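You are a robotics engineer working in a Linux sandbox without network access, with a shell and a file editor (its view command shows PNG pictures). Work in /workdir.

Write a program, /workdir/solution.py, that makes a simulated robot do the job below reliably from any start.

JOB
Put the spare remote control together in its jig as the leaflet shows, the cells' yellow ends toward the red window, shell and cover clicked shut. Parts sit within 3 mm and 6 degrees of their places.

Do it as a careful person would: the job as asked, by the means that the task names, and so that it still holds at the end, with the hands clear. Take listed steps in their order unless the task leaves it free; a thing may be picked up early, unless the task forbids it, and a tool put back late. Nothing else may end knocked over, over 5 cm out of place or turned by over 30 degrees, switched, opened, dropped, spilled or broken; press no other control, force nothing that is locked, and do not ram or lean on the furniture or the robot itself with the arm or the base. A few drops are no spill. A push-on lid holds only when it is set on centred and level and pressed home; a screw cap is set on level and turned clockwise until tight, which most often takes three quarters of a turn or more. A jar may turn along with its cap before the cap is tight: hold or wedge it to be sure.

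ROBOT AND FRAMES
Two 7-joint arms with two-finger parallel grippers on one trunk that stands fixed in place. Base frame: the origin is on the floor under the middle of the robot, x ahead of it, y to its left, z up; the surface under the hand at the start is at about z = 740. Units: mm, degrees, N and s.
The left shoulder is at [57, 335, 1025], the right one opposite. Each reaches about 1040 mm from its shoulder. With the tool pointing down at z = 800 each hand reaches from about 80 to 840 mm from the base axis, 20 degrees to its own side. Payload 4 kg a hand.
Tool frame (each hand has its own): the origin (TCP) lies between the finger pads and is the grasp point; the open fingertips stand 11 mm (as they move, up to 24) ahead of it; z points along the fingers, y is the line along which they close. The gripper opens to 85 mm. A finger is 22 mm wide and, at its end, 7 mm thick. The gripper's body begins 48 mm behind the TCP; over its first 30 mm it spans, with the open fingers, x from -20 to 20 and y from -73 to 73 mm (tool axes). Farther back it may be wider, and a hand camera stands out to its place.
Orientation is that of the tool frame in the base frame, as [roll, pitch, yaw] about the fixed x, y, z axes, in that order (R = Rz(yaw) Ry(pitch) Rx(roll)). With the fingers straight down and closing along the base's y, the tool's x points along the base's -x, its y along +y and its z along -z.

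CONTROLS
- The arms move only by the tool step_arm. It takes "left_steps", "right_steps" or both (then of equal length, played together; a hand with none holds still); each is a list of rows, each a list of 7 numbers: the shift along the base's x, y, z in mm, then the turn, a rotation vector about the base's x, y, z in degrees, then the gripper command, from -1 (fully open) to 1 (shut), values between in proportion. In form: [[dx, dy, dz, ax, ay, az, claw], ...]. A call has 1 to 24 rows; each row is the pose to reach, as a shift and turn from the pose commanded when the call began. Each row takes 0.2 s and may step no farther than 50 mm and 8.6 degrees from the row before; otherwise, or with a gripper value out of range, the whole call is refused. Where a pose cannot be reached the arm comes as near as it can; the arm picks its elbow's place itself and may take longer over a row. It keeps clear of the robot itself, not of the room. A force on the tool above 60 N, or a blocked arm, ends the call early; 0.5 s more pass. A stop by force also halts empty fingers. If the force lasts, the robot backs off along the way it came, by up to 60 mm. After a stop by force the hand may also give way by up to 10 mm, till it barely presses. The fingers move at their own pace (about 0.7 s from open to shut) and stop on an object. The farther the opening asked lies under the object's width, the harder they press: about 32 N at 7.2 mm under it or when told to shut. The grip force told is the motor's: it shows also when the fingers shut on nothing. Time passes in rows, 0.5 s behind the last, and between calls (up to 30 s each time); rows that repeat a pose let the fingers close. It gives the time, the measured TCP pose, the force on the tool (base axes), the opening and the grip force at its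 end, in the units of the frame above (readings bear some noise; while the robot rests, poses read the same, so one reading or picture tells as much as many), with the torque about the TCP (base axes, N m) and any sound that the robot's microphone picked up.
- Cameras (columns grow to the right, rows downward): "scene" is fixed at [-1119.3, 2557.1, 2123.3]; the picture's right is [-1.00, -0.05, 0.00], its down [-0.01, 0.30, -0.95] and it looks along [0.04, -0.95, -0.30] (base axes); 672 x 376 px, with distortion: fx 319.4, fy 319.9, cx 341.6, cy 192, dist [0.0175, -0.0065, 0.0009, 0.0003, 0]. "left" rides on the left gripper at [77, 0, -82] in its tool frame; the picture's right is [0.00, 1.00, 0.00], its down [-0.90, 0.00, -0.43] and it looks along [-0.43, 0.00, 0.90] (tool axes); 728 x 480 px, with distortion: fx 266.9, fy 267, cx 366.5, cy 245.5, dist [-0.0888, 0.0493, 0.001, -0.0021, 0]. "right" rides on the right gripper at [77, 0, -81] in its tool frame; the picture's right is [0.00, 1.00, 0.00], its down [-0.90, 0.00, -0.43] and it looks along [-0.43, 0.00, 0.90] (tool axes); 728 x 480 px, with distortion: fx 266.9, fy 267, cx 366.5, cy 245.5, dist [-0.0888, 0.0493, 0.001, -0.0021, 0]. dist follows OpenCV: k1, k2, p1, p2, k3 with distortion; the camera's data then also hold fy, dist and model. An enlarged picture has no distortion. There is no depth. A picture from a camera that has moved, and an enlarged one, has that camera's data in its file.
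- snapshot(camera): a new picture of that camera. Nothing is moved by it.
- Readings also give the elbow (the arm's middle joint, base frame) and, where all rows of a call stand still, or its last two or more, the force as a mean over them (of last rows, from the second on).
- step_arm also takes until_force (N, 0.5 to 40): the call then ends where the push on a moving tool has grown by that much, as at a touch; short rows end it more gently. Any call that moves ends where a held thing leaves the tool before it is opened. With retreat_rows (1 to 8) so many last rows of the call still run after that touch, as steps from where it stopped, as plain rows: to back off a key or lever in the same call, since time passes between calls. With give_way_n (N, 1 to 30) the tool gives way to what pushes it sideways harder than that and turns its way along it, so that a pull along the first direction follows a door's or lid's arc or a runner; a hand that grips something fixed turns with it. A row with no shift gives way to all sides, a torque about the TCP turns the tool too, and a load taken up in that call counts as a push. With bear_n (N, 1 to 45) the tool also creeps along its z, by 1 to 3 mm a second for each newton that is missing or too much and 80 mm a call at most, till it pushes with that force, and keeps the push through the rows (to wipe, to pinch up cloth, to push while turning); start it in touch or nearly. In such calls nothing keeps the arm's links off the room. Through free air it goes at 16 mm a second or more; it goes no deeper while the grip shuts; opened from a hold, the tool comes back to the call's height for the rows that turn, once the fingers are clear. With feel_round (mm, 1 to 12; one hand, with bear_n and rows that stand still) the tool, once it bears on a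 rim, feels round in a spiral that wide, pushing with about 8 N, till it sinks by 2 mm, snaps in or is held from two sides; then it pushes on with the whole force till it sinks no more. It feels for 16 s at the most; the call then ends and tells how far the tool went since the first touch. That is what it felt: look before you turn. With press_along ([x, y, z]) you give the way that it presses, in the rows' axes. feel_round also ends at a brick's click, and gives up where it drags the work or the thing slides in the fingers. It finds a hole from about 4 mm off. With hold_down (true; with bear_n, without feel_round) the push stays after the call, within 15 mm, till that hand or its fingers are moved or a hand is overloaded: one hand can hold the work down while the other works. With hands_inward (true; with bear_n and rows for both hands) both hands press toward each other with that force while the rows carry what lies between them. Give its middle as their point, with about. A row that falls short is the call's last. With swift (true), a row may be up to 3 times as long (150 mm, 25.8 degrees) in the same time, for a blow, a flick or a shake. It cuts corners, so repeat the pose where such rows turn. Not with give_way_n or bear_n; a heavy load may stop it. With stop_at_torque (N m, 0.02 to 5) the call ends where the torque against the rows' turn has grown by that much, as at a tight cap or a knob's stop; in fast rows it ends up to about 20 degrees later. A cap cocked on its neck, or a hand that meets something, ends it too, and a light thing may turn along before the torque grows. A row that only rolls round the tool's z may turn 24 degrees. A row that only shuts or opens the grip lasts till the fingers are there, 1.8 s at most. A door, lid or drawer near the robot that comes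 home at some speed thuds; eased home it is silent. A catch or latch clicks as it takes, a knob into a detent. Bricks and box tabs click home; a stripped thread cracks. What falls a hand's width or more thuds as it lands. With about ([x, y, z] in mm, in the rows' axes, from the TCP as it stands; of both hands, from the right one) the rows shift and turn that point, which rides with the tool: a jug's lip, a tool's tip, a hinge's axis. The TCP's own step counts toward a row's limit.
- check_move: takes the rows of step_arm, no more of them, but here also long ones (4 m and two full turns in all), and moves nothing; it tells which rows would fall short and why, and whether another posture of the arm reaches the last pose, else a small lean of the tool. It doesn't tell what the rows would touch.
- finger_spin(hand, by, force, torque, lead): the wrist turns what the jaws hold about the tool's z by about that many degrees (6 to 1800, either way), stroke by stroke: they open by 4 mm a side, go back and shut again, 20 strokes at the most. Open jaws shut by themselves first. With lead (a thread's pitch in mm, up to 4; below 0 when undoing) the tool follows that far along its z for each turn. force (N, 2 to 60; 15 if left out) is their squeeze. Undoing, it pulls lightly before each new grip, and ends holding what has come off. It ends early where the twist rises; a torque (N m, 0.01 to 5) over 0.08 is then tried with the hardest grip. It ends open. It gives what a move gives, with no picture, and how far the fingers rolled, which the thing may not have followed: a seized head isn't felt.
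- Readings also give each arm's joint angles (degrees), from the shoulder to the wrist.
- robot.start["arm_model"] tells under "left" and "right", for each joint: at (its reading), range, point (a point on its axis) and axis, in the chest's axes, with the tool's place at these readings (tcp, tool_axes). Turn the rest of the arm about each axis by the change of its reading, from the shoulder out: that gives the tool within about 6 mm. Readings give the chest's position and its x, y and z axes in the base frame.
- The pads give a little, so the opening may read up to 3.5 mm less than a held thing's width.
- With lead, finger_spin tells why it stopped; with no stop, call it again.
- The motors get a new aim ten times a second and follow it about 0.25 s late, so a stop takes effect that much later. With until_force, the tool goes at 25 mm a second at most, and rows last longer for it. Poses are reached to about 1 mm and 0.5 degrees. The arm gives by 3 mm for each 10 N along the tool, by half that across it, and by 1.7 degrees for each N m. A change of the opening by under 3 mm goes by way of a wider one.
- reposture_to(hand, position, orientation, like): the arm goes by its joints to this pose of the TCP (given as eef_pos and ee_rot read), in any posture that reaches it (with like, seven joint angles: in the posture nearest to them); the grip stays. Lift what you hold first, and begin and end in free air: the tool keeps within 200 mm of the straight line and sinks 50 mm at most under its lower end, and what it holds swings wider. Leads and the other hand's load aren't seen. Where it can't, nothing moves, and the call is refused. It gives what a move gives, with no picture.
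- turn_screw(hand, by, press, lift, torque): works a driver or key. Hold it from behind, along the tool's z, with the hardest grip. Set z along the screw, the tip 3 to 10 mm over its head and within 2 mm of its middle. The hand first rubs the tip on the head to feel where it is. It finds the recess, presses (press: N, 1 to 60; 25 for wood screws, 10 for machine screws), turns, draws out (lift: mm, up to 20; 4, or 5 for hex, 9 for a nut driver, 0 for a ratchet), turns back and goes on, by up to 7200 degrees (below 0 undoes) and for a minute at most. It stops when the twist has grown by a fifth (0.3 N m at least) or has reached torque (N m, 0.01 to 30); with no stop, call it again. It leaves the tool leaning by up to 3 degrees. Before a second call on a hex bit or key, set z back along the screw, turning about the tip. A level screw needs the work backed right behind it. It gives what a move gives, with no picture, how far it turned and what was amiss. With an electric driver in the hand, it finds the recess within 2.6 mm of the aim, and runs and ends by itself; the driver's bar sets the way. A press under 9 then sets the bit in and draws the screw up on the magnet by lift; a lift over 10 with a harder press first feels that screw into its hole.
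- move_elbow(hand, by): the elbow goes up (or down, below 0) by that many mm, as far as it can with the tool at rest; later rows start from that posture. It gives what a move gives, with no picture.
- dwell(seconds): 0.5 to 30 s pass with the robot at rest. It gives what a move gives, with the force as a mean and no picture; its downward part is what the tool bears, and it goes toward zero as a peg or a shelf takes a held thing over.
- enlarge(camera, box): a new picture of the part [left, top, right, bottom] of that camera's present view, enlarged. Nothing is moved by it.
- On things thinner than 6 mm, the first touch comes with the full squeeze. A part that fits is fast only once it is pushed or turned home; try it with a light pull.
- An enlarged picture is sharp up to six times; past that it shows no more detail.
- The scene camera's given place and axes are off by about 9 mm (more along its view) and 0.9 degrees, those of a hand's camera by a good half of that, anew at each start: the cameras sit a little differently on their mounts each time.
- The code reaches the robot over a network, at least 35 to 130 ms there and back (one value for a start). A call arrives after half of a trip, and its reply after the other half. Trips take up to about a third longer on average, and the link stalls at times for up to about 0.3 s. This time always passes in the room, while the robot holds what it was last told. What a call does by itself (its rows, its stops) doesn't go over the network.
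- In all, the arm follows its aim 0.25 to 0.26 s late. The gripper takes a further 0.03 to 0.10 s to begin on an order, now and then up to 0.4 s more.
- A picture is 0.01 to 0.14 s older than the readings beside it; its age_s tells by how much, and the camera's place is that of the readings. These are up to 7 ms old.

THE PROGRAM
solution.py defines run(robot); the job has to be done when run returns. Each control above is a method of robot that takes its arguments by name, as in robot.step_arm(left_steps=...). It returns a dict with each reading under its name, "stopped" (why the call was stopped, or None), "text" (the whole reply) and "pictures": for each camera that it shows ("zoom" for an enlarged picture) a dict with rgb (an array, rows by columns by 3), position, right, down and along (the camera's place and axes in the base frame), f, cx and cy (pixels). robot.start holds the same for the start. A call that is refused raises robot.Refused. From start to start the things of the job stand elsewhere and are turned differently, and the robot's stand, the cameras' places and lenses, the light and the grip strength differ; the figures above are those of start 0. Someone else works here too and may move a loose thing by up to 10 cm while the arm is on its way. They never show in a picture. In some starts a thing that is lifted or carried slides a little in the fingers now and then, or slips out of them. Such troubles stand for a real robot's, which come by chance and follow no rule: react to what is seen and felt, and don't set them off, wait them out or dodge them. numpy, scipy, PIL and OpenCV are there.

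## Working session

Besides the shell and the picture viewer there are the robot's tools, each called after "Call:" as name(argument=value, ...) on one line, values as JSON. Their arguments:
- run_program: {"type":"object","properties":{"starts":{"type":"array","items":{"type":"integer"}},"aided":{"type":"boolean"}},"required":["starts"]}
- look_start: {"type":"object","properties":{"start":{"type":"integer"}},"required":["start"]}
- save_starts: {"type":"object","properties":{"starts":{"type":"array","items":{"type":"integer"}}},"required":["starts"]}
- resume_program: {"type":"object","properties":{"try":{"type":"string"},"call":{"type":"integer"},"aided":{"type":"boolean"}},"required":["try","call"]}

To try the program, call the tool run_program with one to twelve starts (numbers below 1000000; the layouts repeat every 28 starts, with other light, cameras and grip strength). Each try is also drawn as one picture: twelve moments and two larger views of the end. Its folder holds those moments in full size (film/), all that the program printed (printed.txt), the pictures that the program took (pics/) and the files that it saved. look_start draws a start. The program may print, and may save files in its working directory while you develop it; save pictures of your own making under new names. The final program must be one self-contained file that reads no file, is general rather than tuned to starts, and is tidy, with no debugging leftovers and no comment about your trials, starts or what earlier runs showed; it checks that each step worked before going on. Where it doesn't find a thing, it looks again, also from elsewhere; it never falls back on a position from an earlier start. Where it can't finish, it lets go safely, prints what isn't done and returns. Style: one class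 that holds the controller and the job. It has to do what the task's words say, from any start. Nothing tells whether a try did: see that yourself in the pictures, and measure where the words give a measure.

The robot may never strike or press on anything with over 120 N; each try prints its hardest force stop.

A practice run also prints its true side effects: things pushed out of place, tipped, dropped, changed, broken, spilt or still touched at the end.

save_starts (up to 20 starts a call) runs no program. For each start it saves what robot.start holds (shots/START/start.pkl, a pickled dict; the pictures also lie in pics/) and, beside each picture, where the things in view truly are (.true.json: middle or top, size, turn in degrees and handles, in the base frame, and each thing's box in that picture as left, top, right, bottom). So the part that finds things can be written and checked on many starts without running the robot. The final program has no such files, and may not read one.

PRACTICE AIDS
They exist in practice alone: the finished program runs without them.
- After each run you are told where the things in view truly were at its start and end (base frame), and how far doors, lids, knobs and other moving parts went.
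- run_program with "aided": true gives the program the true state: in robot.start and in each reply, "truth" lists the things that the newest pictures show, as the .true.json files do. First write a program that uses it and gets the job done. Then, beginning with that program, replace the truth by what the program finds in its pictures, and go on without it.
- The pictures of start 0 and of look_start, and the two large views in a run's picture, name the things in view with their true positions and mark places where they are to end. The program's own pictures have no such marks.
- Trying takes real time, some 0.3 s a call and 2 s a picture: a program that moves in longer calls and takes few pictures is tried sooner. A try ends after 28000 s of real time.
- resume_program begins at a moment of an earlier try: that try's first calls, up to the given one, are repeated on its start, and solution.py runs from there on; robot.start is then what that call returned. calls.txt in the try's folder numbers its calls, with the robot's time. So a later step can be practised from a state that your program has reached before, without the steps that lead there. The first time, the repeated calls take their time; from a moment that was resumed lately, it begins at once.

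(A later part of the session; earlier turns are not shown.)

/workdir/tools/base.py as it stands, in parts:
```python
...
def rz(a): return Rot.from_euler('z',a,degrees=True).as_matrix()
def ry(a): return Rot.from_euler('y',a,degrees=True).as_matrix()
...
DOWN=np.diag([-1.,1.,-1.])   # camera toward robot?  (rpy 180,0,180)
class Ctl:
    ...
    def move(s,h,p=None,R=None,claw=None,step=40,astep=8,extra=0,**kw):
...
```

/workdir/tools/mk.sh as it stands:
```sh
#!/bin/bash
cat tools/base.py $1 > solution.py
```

Call:
run_program(starts=[0], aided=true)

```text
start 0: the program ran to its end; ended at 7 s after 6 calls; force stops 0; side effects: none; picture: runs/003_start0/film.png
truly, at the start (base frame, mm): front shell middle [626.0, 368.0, 757.0], turned -93.0 degrees; rubber keypad middle [705.0, 348.0, 757.0], turned -93.0 degrees; green circuit board middle [866.0, 402.0, 750.0], turned -49.0 degrees; red window middle [656.0, -210.0, 755.0], turned -89.0 degrees; spring contact middle [680.0, -146.0, 752.0], turned -37.0 degrees; back shell middle [689.0, -333.0, 750.0], turned 5.0 degrees; battery cell middle [522.0, -73.0, 747.0], turned -42.0 degrees; battery cell middle [579.0, 73.0, 747.0], turned -27.0 degrees; battery cover middle [613.0, -146.0, 749.0], turned 120.0 degrees; keypad mat middle [706.0, 364.0, 746.0], turned -93.0 degrees; battery mat middle [730.0, -173.0, 753.0], turned -89.0 degrees; remote jig middle [680.0, 100.0, 755.0], turned -90.0 degrees
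truly, at the end (base frame, mm): front shell middle [626.0, 368.0, 757.0], turned -93.0 degrees; rubber keypad middle [705.0, 348.0, 757.0], turned -93.0 degrees; green circuit board middle [866.0, 402.0, 750.0], turned -49.0 degrees; red window middle [656.0, -210.0, 755.0], turned -89.0 degrees; spring contact middle [680.0, -146.0, 752.0], turned -37.0 degrees; back shell middle [689.0, -333.0, 750.0], turned 5.0 degrees; battery cell middle [522.0, -73.0, 747.0], turned -42.0 degrees; battery cell middle [579.0, 73.0, 747.0], turned -27.0 degrees; battery cover middle [613.0, -146.0, 749.0], turned 120.0 degrees; remote jig middle [680.0, 100.0, 755.0], turned -90.0 degrees; remote leaflet middle [975.0, 100.0, 873.0], turned -90.0 degrees; keypad mat middle [706.0, 364.0, 746.0], turned -93.0 degrees; battery mat middle [730.0, -173.0, 753.0], turned -89.0 degrees
time_s: 1.9
left_eef_pos: [528.0, 338.8, 987.3]
left_ee_rot: [-180.0, 0.0, 180.0]
left_force: [-0.7, -0.7, 0.4]
left_wrist_torque: [0.0, 0.03, 0.02]
left_finger_gap: 85.3
left_finger_force: 0.1
left_joint angles: [-30.8, 32.4, -48.6, 85.1, 24.8, 73.7, 159.6]
left_elbow: [246.0, 451.2, 1381.7]
right_eef_pos: [449.2, -298.9, 1047.8]
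right_ee_rot: [179.9, 0.2, 180.0]
right_force: [0.7, 0.5, 0.7]
right_wrist_torque: [0.02, 0.0, 0.01]
right_finger_gap: 85.1
right_finger_force: 0.1
right_joint angles: [-21.8, 14.5, -33.4, 92.1, 8.1, 75.7, 167.2]
right_elbow: [151.5, -370.9, 1435.1]
right joints allow a turn about the tool's z of: [360.0, -10.0]
chest position: [0.0, -0.0, 1024.7]
chest axes: [[1.0, -0.0001, 0.0], [0.0001, 1.0, 0.0], [0.0, 0.0, 1.0]]
dict_keys(['stopped', 'text', 'time_s', 'left_eef_pos', 'left_ee_rot', 'left_force', 'left_wrist_torque', 'left_finger_gap', 'left_finger_force', 'left_joint angles', 'left_elbow', 'right_eef_pos', 'right_ee_rot', 'right_force', 'right_wrist_torque', 'right_finger_gap', 'right_finger_force', 'right_joint angles', 'right_elbow', "right joints allow a turn about the tool's z of", 'chest position', 'chest axes', 'truth', 'pictures']) dict_keys([])
time_s: 4.8
left_eef_pos: [638.1, 97.6, 1002.7]
left_ee_rot: [-179.7, 45.0, -179.8]
left_force: [0.1, 0.6, -0.3]
left_wrist_torque: [-0.02, -0.04, -0.06]
left_finger_gap: 85.3
left_finger_force: 0.1
left_joint angles: [26.8, 24.9, -8.2, 101.5, 64.9, 28.9, 94.8]
left_elbow: [218.8, 254.7, 1404.2]
right_eef_pos: [449.5, -298.4, 1047.7]
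right_ee_rot: [-180.0, 0.1, 180.0]
right_force: [-0.7, 0.4, -0.1]
right_wrist_torque: [-0.01, 0.01, -0.01]
right_finger_gap: 85.1
right_finger_force: 0.0
right_joint angles: [-21.6, 14.6, -33.4, 92.0, 8.2, 75.8, 167.0]
right_elbow: [152.8, -374.9, 1430.9]
left joints allow a turn about the tool's z of: [80.0, -360.0]
chest position: [0.0, -0.0, 1024.7]
chest axes: [[1.0, 0.0, 0.0], [0.0, 1.0, 0.0], [0.0, 0.0, 1.0]]
taken dict_keys(['stopped', 'text', 'taken', 'truth', 'pictures'])
1.84 times; it has an f, cx and cy of its own
{'position': array([ 609.2,  100.9, 1033.7]), 'right': array([0.0015, 1.    , 0.0037]), 'down': array([ 0.2507, -0.0039,  0.968 ]), 'along': array([ 9.680e-01, -6.000e-04, -2.507e-01]), 'f': 490.4, 'cx': 374.4, 'cy': 375.9, 'age_s': 0.046, 'rgb': (479, 728, 3)}
```

```bash
cd /workdir && ls -R runs/003_start0 | head -40; cat runs/003_start0/calls.txt | cut -c1-200
```

```text
runs/003_start0:
calls.txt
film
film.png
pics
printed.txt
solution.py

runs/003_start0/film:
00_0s.png
01_0s.png
02_0s.png
03_7s.png
04_7s.png
05_7s.png
06_7s.png
07_7s.png
08_7s.png
09_7s.png
10_7s.png
11_7s.png

runs/003_start0/pics:
000_left.json
000_left.png
000_right.json
000_right.png
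000_scene.json
000_scene.png
003_left.json
003_left.png
006_left.json
006_left.png
007_zoom.json
007_zoom.png
1 1.9 s step_arm
2 4.8 s step_arm
3 4.8 s snapshot
4 6.8 s step_arm
5 6.9 s snapshot
6 7.0 s enlarge
```

```bash
cd /workdir && python3 -c "
from PIL import Image
W=Image.new('RGB',(728*2,960))
W.paste(Image.open('runs/003_start0/pics/003_left.png').rotate(180),(0,0))
W.paste(Image.open('runs/003_start0/pics/006_left.png').rotate(180),(728,0))
W.paste(Image.open('runs/003_start0/pics/007_zoom.png').rotate(180),(0,480))
W.paste(Image.open('runs/003_start0/film/11_7s.png').resize((728,480)),(728,480))
W.save('tmp/a.png')"
```

```text
(no output)
```

View /workdir/tmp/a.png

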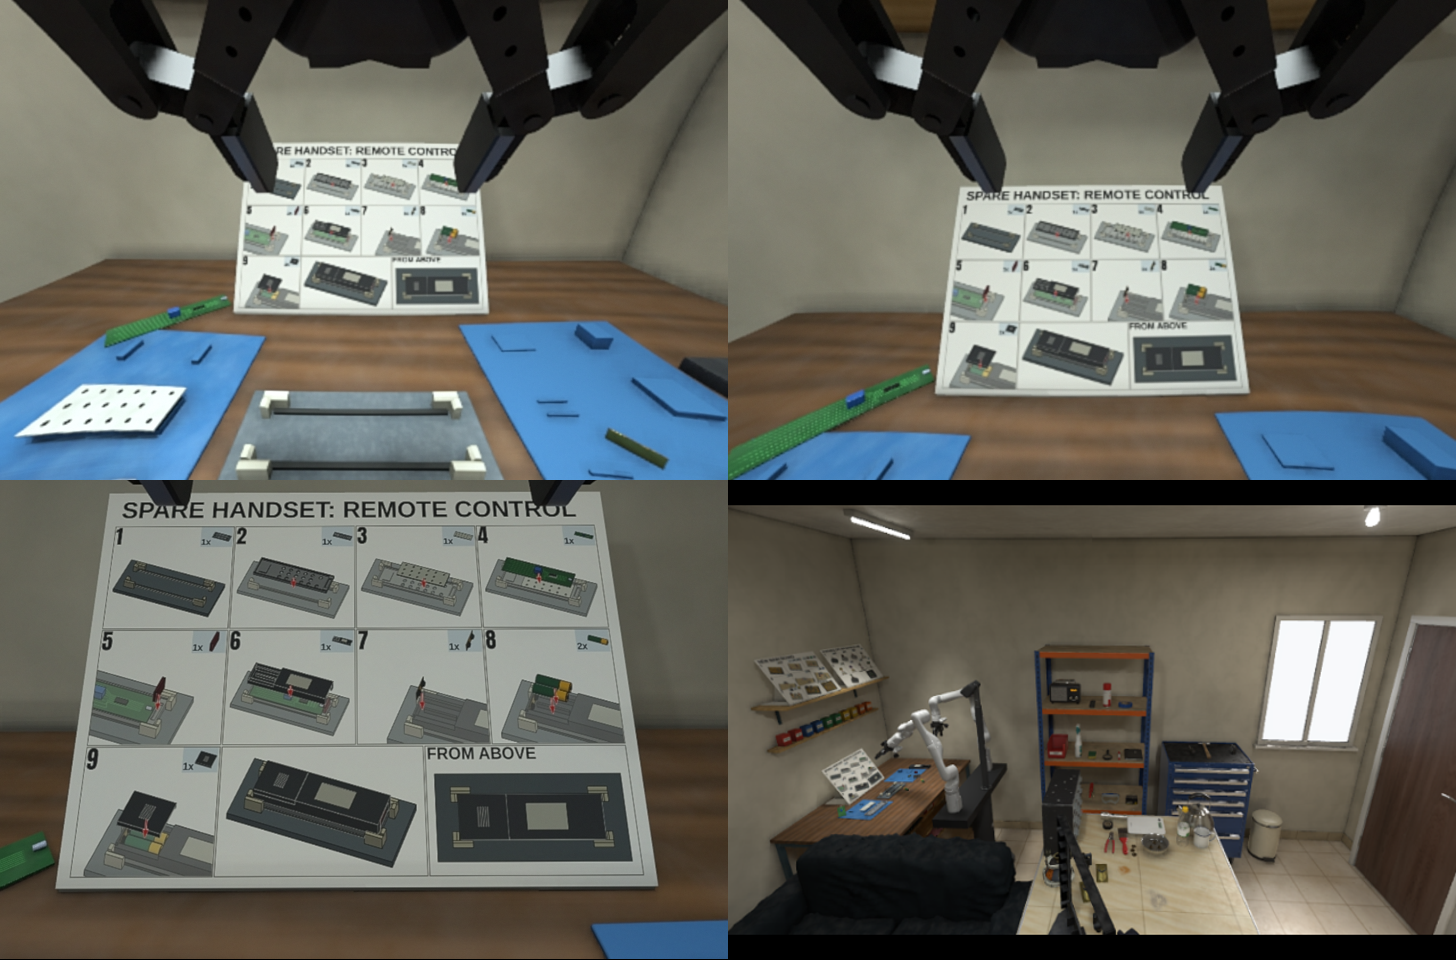

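```bash
cd /workdir && cat >> tools/base.py <<'E'

def project(pic,P):
    P=np.atleast_2d(np.array(P,float))-pic['position']
    z=P@pic['along']; x=P@pic['right']/z; y=P@pic['down']/z
    if 'dist' in pic and pic['dist'] is not None:
        k1,k2,p1,p2,k3=pic['dist']; r2=x*x+y*y; g=1+k1*r2+k2*r2*r2+k3*r2**3
        x,y=x*g+2*p1*x*y+p2*(r2+2*x*x), y*g+p1*(r2+2*y*y)+2*p2*x*y
    return np.stack([pic['cx']+pic['f']*x,pic['cy']+pic.get('fy',pic['f'])*y],1)
def zoom_at(robot,h,pic,P,k):
    u,v=project(pic,P)[0]; w=728/k/2; hh=480/k/2
    u=min(max(u,w),728-w); v=min(max(v,hh),480-hh)
    return robot.enlarge(camera=h,box=[u-w,v-hh,u+w,v+hh])['pictures']['zoom']
def save(name,pic):
    cv2.imwrite(name+'.png',pic['rgb'][::-1,::-1,::-1])
    pickle.dump(pic,open(name+'.pkl','wb'))
E
cat > tmp/e1.py <<'E'
def run(robot):
    c=Ctl(robot)
    r=c.move('right',[450,-300,1050])
    r=c.move('left',[800,100,1060],ry(-45)@DOWN)
    r=robot.snapshot(camera='left'); pic=r['pictures']['left']; save('L',pic)
    print(r['truth'])
    # leaflet plane
    for i,(x,z) in enumerate([(1015,935),(975,870),(935,805)]):
        for j,y in enumerate([235,145,55,-35]):
            save(f'L{i}{j}',zoom_at(robot,'left',pic,[x,y,z],5.5))
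E
tools/mk.sh tmp/e1.py
```

```text
(no output)
```

Call:
run_program(starts=[0], aided=true)

```text
start 0: the program ran to its end; ended at 7 s after 15 calls; force stops 0; side effects: none; picture: runs/004_start0/film.png
truly, at the start (base frame, mm): front shell middle [626.0, 368.0, 757.0], turned -93.0 degrees; rubber keypad middle [705.0, 348.0, 757.0], turned -93.0 degrees; green circuit board middle [866.0, 402.0, 750.0], turned -49.0 degrees; red window middle [656.0, -210.0, 755.0], turned -89.0 degrees; spring contact middle [680.0, -146.0, 752.0], turned -37.0 degrees; back shell middle [689.0, -333.0, 750.0], turned 5.0 degrees; battery cell middle [522.0, -73.0, 747.0], turned -42.0 degrees; battery cell middle [579.0, 73.0, 747.0], turned -27.0 degrees; battery cover middle [613.0, -146.0, 749.0], turned 120.0 degrees; keypad mat middle [706.0, 364.0, 746.0], turned -93.0 degrees; battery mat middle [730.0, -173.0, 753.0], turned -89.0 degrees; remote jig middle [680.0, 100.0, 755.0], turned -90.0 degrees
truly, at the end (base frame, mm): front shell middle [626.0, 368.0, 757.0], turned -93.0 degrees; rubber keypad middle [705.0, 348.0, 757.0], turned -93.0 degrees; green circuit board middle [866.0, 402.0, 750.0], turned -49.0 degrees; red window middle [656.0, -210.0, 755.0], turned -89.0 degrees; back shell middle [689.0, -333.0, 750.0], turned 5.0 degrees; battery cell middle [522.0, -73.0, 747.0], turned -42.0 degrees; battery cell middle [579.0, 73.0, 747.0], turned -27.0 degrees; battery cover middle [613.0, -146.0, 749.0], turned 120.0 degrees; remote leaflet middle [975.0, 100.0, 873.0], turned -90.0 degrees; remote jig middle [680.0, 100.0, 755.0], turned -90.0 degrees; keypad mat middle [706.0, 364.0, 746.0], turned -93.0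 degrees; battery mat middle [730.0, -173.0, 753.0], turned -89.0 degrees
[{'name': 'front shell', 'centre': [626.0, 368.0, 757.0], 'size': [180.0, 52.0, 8.0], 'yaw': -93.0, 'tilt': 0, 'foot_top_z': [753.0, 760.0]}, {'name': 'rubber keypad', 'centre': [705.0, 348.0, 757.0], 'size': [115.0, 43.0, 8.0], 'yaw': -93.0, 'tilt': 0, 'foot_top_z': [753.0, 760.0]}, {'name': 'green circuit board', 'centre': [866.0, 402.0, 750.0], 'size': [165.0, 45.0, 14.0], 'yaw': -49.0, 'tilt': 3, 'foot_top_z': [740.0, 761.0]}, {'name': 'red window', 'centre': [656.0, -210.0, 755.0], 'size': [5.0, 30.0, 21.0], 'yaw': -89.0, 'tilt': 0, 'foot_top_z': [745.0, 766.0]}, {'name': 'spring contact', 'centre': [680.0, -146.0, 752.0], 'size': [5.0, 31.0, 14.0], 'yaw': -37.0, 'tilt': 0, 'foot_top_z': [745.0, 758.0]}, {'name': 'back shell', 'centre': [689.0, -333.0, 750.0], 'size': [180.0, 52.0, 20.0], 'yaw': 5.0, 'tilt': 0, 'foot_top_z': [740.0, 759.0]}, {'name': 'battery cell', 'centre': [522.0, -73.0, 747.0], 'size': [50.0, 14.0, 14.0], 'yaw': -42.0, 'tilt': 0, 'foot_top_z': [740.0, 754.0]}, {'name': 'battery cell', 'centre': [579.0, 73.0, 747.0], 'size': [50.0, 14.0, 14.0], 'yaw': -27.0, 'tilt': 0, 'foot_top_z': [740.0, 754.0]}, {'name': 'battery cover', 'centre': [613.0, -146.0, 749.0], 'size': [60.0, 52.0, 7.0], 'yaw': 120.0, 'tilt': 0, 'foot_top_z': [745.0, 752.0]}, {'name': 'remote leaflet', 'centre': [975.0, 100.0, 873.0], 'size': [420.0, 193.0, 265.0], 'yaw': -90.0, 'tilt': 0, 'foot_top_z': [740.0, 1005.0]}, {'name': 'remote jig', 'centre': [680.0, 100.0, 755.0], 'size': [236.0, 100.0, 30.0], 'yaw': -90.0, 'tilt': 0, 'foot_top_z': [740.0, 770.0]}, {'name': 'keypad mat', 'centre': [706.0, 364.0, 746.0], 'size': [240.0, 250.0, 13.0], 'yaw': -93.0, 'tilt': 0, 'foot_top_z': [740.0, 753.0]}, {'name': 'battery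 mat', 'centre': [730.0, -173.0, 753.0], 'size': [240.0, 250.0, 26.0], 'yaw': -89.0, 'tilt': 0, 'foot_top_z': [740.0, 766.0]}]
```

```bash
cd /workdir && ls runs/004_start0 runs/004_start0/*/ | head -30; cat > tools/mont.py <<'E'
import sys
from PIL import Image
out=sys.argv[1]; cols=int(sys.argv[2]); sc=float(sys.argv[3]); fs=sys.argv[4:]
ims=[Image.open(f).convert('RGB') for f in fs]
w=int(max(i.width for i in ims)*sc); h=int(max(i.height for i in ims)*sc)
W=Image.new('RGB',(w*cols,h*((len(ims)+cols-1)//cols)))
for k,i in enumerate(ims): W.paste(i.resize((int(i.width*sc),int(i.height*sc)),Image.LANCZOS),(w*(k%cols),h*(k//cols)))
W.save(out)
E
D=$(dirname $(find runs/004_start0 -name L00.png)); python3 tools/mont.py tmp/a.png 2 1 $D/L01.png $D/L02.png $D/L03.png $D/L10.png $D/L11.png $D/L12.png;  python3 tools/mont.py tmp/b.png 2 1 $D/L13.png $D/L20.png $D/L21.png $D/L23.png
```

```text
runs/004_start0:
L.pkl
L.png
L00.pkl
L00.png
L01.pkl
L01.png
L02.pkl
L02.png
L03.pkl
L03.png
L10.pkl
L10.png
L11.pkl
L11.png
L12.pkl
L12.png
L13.pkl
L13.png
L20.pkl
L20.png
L21.pkl
L21.png
L22.pkl
L22.png
L23.pkl
L23.png
calls.txt
film
film.png
```

View /workdir/tmp/a.png

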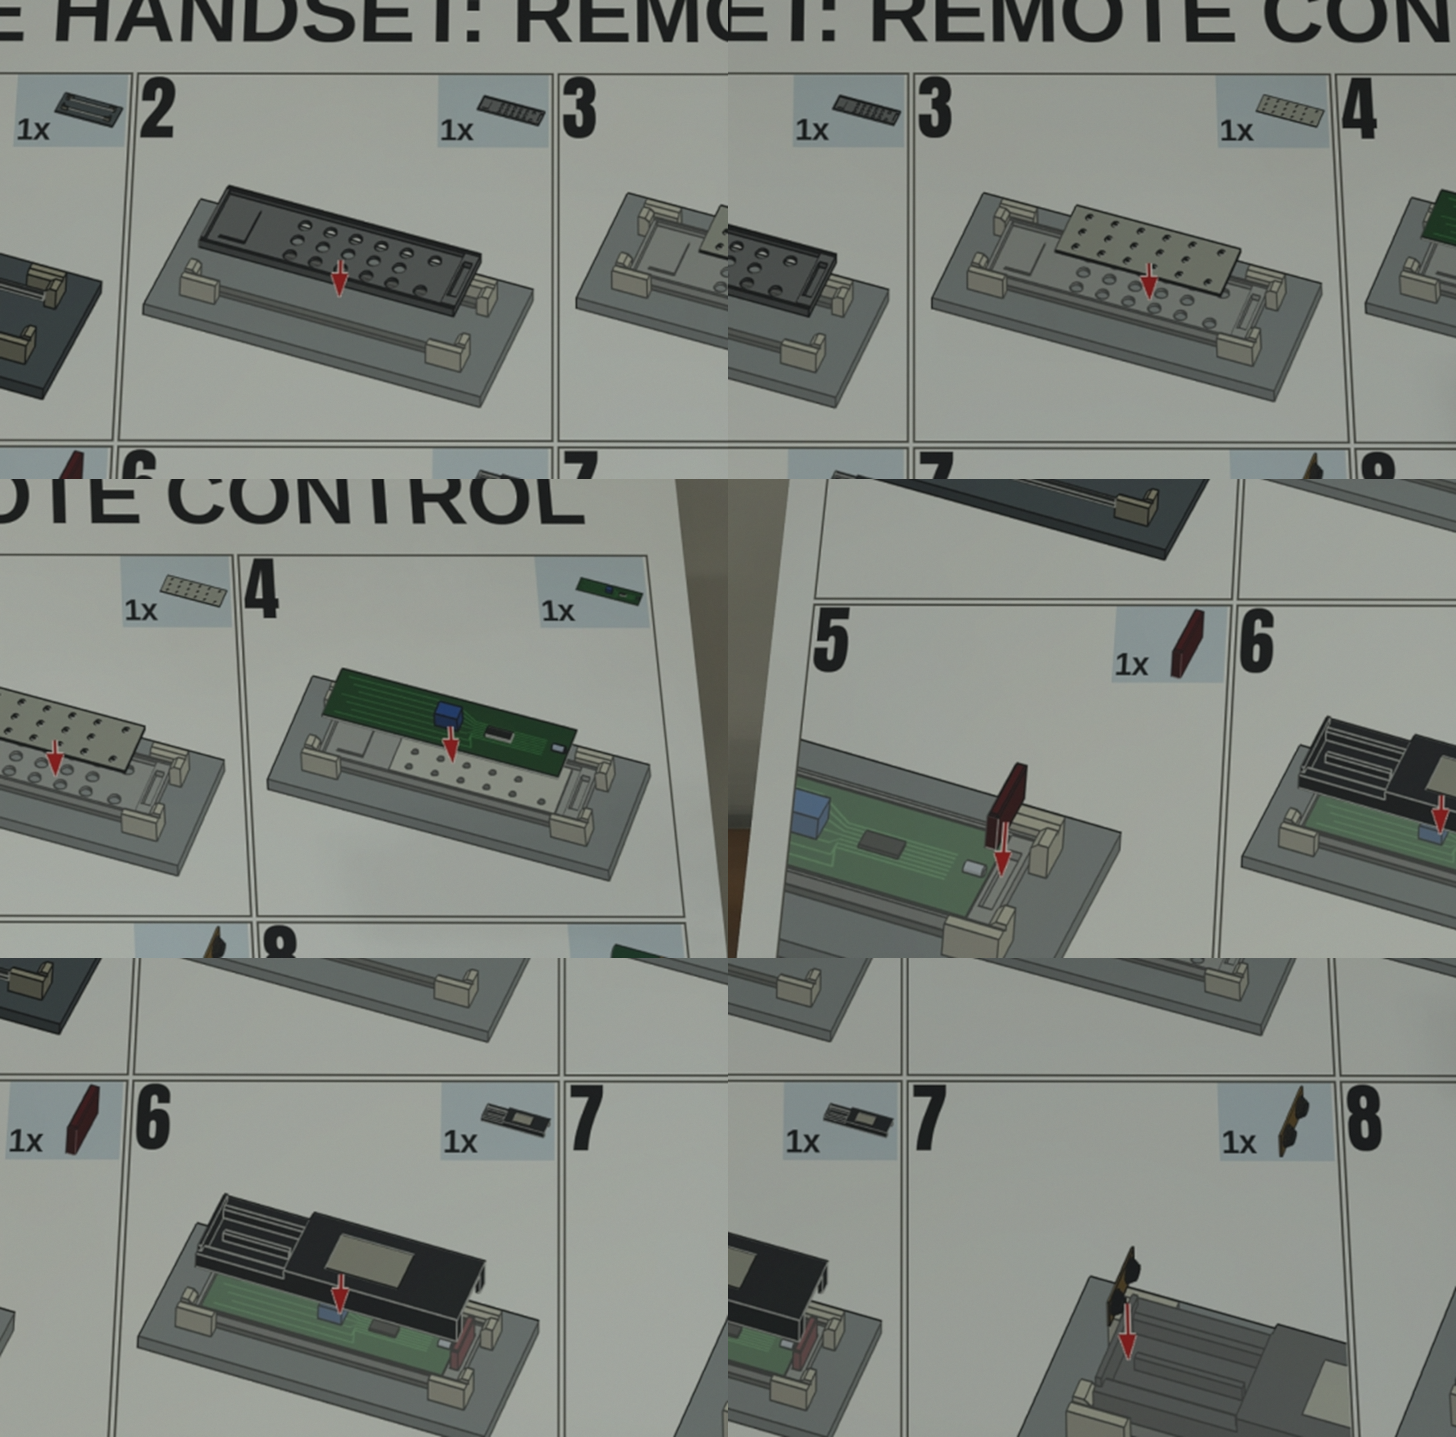

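View /workdir/tmp/b.png

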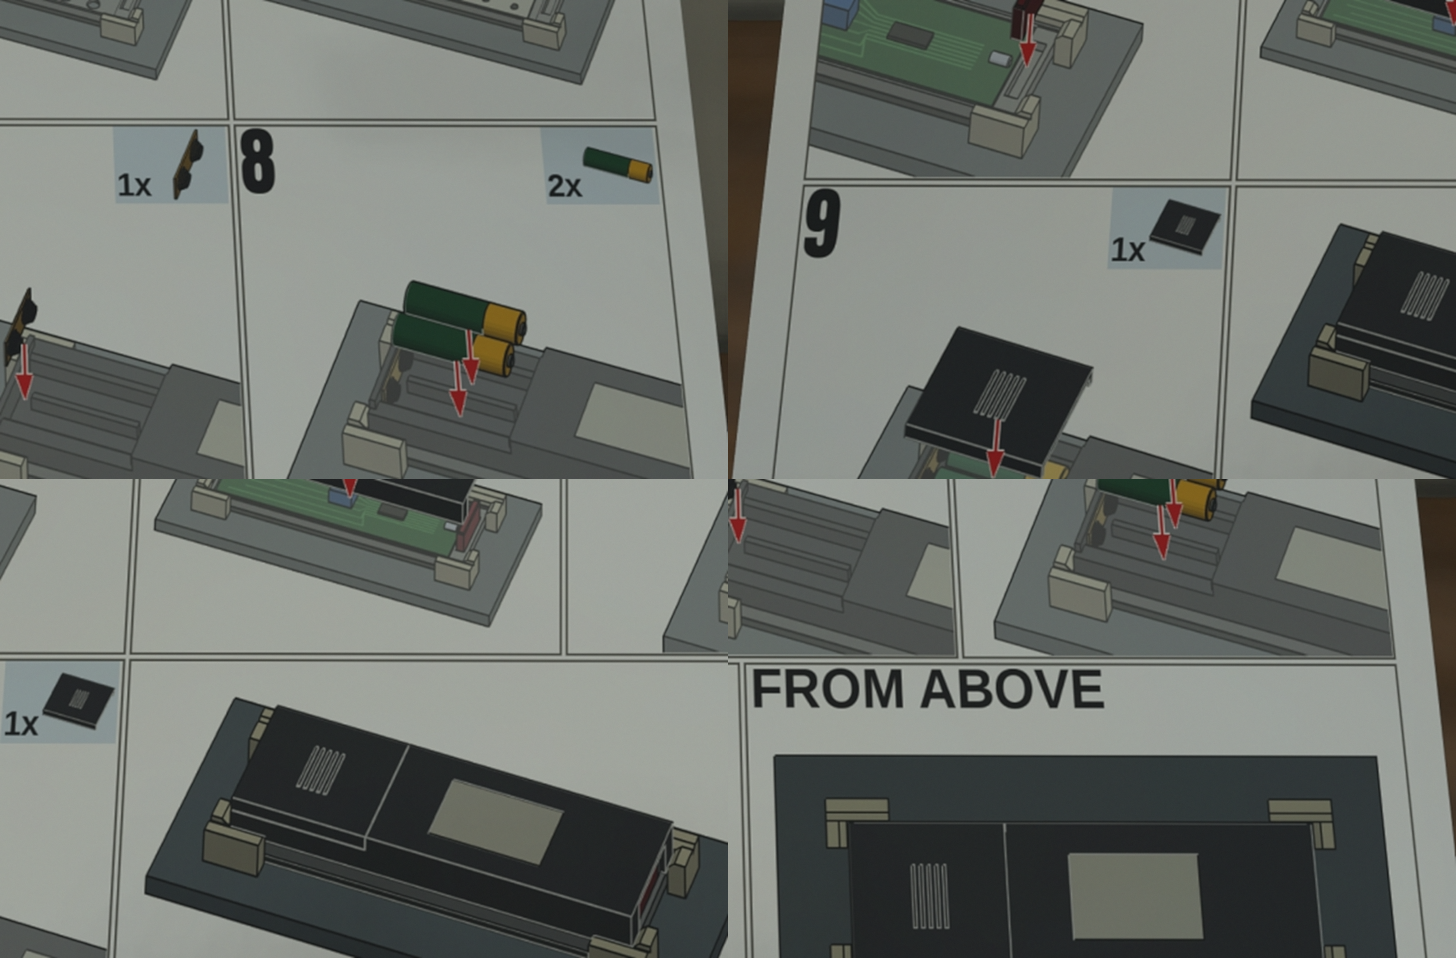

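```bash
cd /workdir && cat >> tools/base.py <<'E'
CAMP=np.array([77,0,-82.]); 
def look_pose(P,dist,az,el):
    """tool pose so that the camera looks at P from distance dist; az = heading of view, el = angle from vertical"""
    R=rz(az)@ry(-(el-25.5))@DOWN
    al=R@np.array([-0.4305,0,0.9026])
    return np.array(P)-al*dist-R@CAMP,R
def truth(r):
    d={}
    for t in r.get('truth',[]):
        n=t['name']
        if n in d: n+='2'
        d[n]=t
    return d
E
cat > tmp/e1.py <<'E'
def run(robot):
    c=Ctl(robot)
    T=truth(robot.start)
    def look(h,name,P,dist,az,el,k):
        p,R=look_pose(P,dist,az,el)
        c.move(h,p,R,extra=2); c.move(h,p,R,extra=2)
        pic=robot.snapshot(camera=h)['pictures'][h]
        print(name,np.round(p),c.last[h+'_eef_pos'])
        save(name,zoom_at(robot,h,pic,P,k))
    r=c.move('right',[450,-300,1050])
    look('left','jig0',[680,100,760],220,0,0,2.2)
    look('left','jig1',[680,100,760],220,0,45,2.2)
    look('left','jig2',[680,10,760],200,-45,45,5)
    look('left','fs0',T['front shell']['centre'],200,0,0,2.6)
    look('left','fs1',T['front shell']['centre'],200,0,50,2.6)
    look('left','kp0',T['rubber keypad']['centre'],200,0,0,3.5)
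    look('left','kp1',T['rubber keypad']['centre'],230,0,65,3.5)
    look('left','pcb0',T['green circuit board']['centre'],200,0,10,2.3)
    look('left','pcb1',T['green circuit board']['centre'],230,30,60,2.6)
    c.move('left',[500,350,1000],DOWN)
    look('right','bs0',T['back shell']['centre'],200,90,0,2.6)
    look('right','bs1',T['back shell']['centre'],200,45,45,2.6)
    look('right','win0',T['red window']['centre'],200,0,0,6)
    look('right','win1',T['red window']['centre'],200,45,55,6)
    look('right','sp0',T['spring contact']['centre'],180,0,0,6)
    look('right','sp1',T['spring contact']['centre'],200,0,55,6)
    look('right','sp2',T['spring contact']['centre'],200,80,55,6)
    look('right','cv0',T['battery cover']['centre'],180,0,0,5)
    look('right','cv1',T['battery cover']['centre'],230,30,65,6)
    look('right','cell0',T['battery cell']['centre'],180,0,0,6)
    look('right','mat0',T['battery mat']['centre'],300,0,0,1.7)
    look('right','mat1',T['battery mat']['centre'],300,0,50,2)
E
tools/mk.sh tmp/e1.py
```

```text
(no output)
```

Call:
run_program(starts=[0], aided=true)

```text
start 0: the program ran to its end; ended at 88 s after 86 calls; force stops 0; side effects: none; picture: runs/005_start0/film.png
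truly, at the start (base frame, mm): front shell middle [626.0, 368.0, 757.0], turned -93.0 degrees; rubber keypad middle [705.0, 348.0, 757.0], turned -93.0 degrees; green circuit board middle [866.0, 402.0, 750.0], turned -49.0 degrees; red window middle [656.0, -210.0, 755.0], turned -89.0 degrees; spring contact middle [680.0, -146.0, 752.0], turned -37.0 degrees; back shell middle [689.0, -333.0, 750.0], turned 5.0 degrees; battery cell middle [522.0, -73.0, 747.0], turned -42.0 degrees; battery cell middle [579.0, 73.0, 747.0], turned -27.0 degrees; battery cover middle [613.0, -146.0, 749.0], turned 120.0 degrees; keypad mat middle [706.0, 364.0, 746.0], turned -93.0 degrees; battery mat middle [730.0, -173.0, 753.0], turned -89.0 degrees; remote jig middle [680.0, 100.0, 755.0], turned -90.0 degrees
truly, at the end (base frame, mm): front shell middle [626.0, 368.0, 757.0], turned -93.0 degrees; rubber keypad middle [705.0, 348.0, 757.0], turned -93.0 degrees; green circuit board middle [866.0, 402.0, 750.0], turned -49.0 degrees; red window middle [656.0, -210.0, 755.0], turned -89.0 degrees; spring contact middle [680.0, -146.0, 752.0], turned -37.0 degrees; back shell middle [689.0, -333.0, 750.0], turned 5.0 degrees; battery cell middle [522.0, -73.0, 747.0], turned -42.0 degrees; battery cell middle [579.0, 73.0, 747.0], turned -27.0 degrees; battery cover middle [613.0, -146.0, 749.0], turned 120.0 degrees; battery mat middle [730.0, -173.0, 753.0], turned -89.0 degrees; keypad mat middle [706.0, 364.0, 746.0], turned -93.0 degrees; remote jig middle [680.0, 100.0, 755.0], turned -90.0 degrees
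jig0 [714. 100. 873.] [657.2, 167.2, 910.1]
jig1 [624. 100. 864.] [624.4, 101.0, 863.5]
jig2 [651.  39. 850.] [651.0, 39.0, 849.1]
fs0 [660. 368. 850.] [655.7, 357.3, 849.4]
fs1 [577. 368. 843.] [576.7, 368.0, 842.5]
kp0 [739. 348. 850.] [703.1, 351.0, 847.5]
kp1 [608. 348. 840.] [607.9, 347.3, 840.2]
pcb0 [884. 402. 847.] [791.9, 385.3, 846.1]
pcb1 [789. 357. 841.] [788.8, 356.5, 841.7]
bs0 [ 689. -299.  843.] [579.5, -299.6, 934.6]
STOP stopped in row 3 (right hand): the arm was blocked (forearm on something outside); the commanded pose is now the measured one
STOP stopped in row 2 (right hand): the arm was blocked (forearm on something outside); the commanded pose is now the measured one
bs1 [ 660. -362.  840.] [596.4, -291.6, 923.2]
win0 [ 690. -210.  848.] [662.8, -230.1, 867.2]
STOP stopped in row 6 (right hand): the arm was blocked (upper arm on something outside); the commanded pose is now the measured one
STOP stopped in row 2 (right hand): the arm was blocked (upper arm on something outside); the commanded pose is now the measured one
win1 [ 616. -250.  836.] [636.6, -223.1, 849.2]
sp0 [ 714. -146.  825.] [688.2, -174.1, 832.0]
sp1 [ 624. -146.  833.] [623.1, -146.5, 832.4]
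STOP stopped in row 5 (right hand): the arm was blocked (upper arm on something outside); the commanded pose is now the measured one
STOP stopped in row 2 (right hand): the arm was blocked (upper arm on something outside); the commanded pose is now the measured one
sp2 [ 670. -202.  833.] [643.6, -146.4, 853.8]
cv0 [ 647. -146.  822.] [648.1, -145.6, 823.8]
STOP stopped in row 10 (right hand): the arm was blocked; the commanded pose is now the measured one
STOP stopped in row 2 (right hand): the arm was blocked (upper arm on something outside); the commanded pose is now the measured one
cv1 [ 529. -194.  832.] [531.7, -184.5, 840.1]
cell0 [556. -73. 820.] [555.6, -73.0, 820.2]
mat0 [ 764. -173.  946.] [617.6, -102.4, 854.7]
mat1 [ 604. -173.  903.] [604.4, -173.4, 903.1]
```

View /workdir/runs/005_start0/film.png

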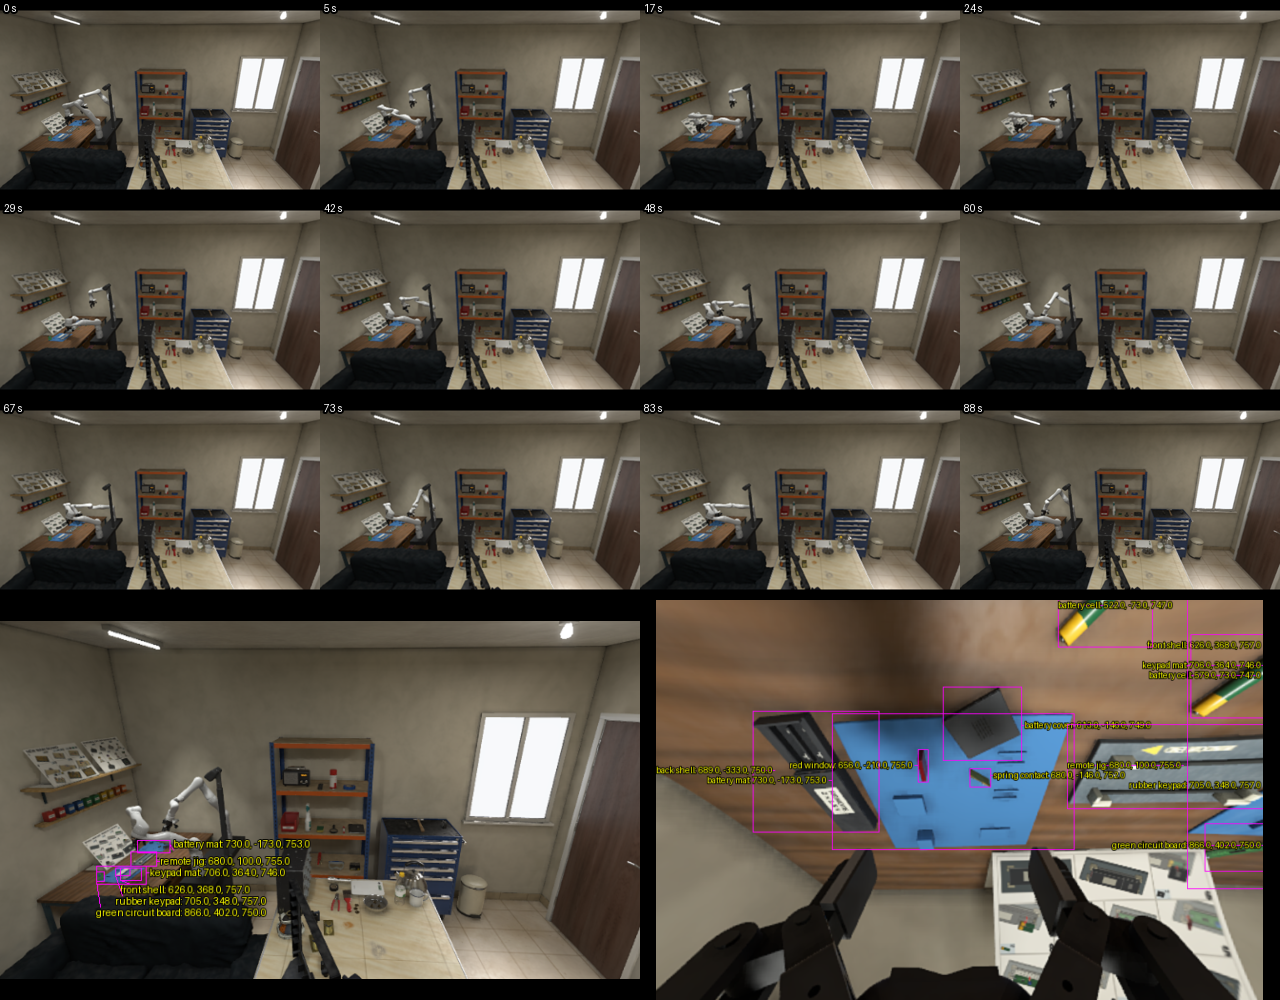

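```bash
cd /workdir && D=runs/005_start0; python3 tools/mont.py tmp/a.png 2 1 $D/jig1.png $D/jig2.png $D/fs0.png $D/fs1.png $D/kp0.png $D/kp1.png;  python3 tools/mont.py tmp/b.png 2 1 $D/pcb0.png $D/pcb1.png $D/bs0.png $D/bs1.png $D/mat1.png $D/cv0.png; python3 tools/mont.py tmp/c.png 3 0.7 $D/win0.png $D/win1.png $D/sp0.png $D/sp1.png $D/sp2.png $D/cv1.png $D/cell0.png $D/jig0.png
```

```text
(no output)
```

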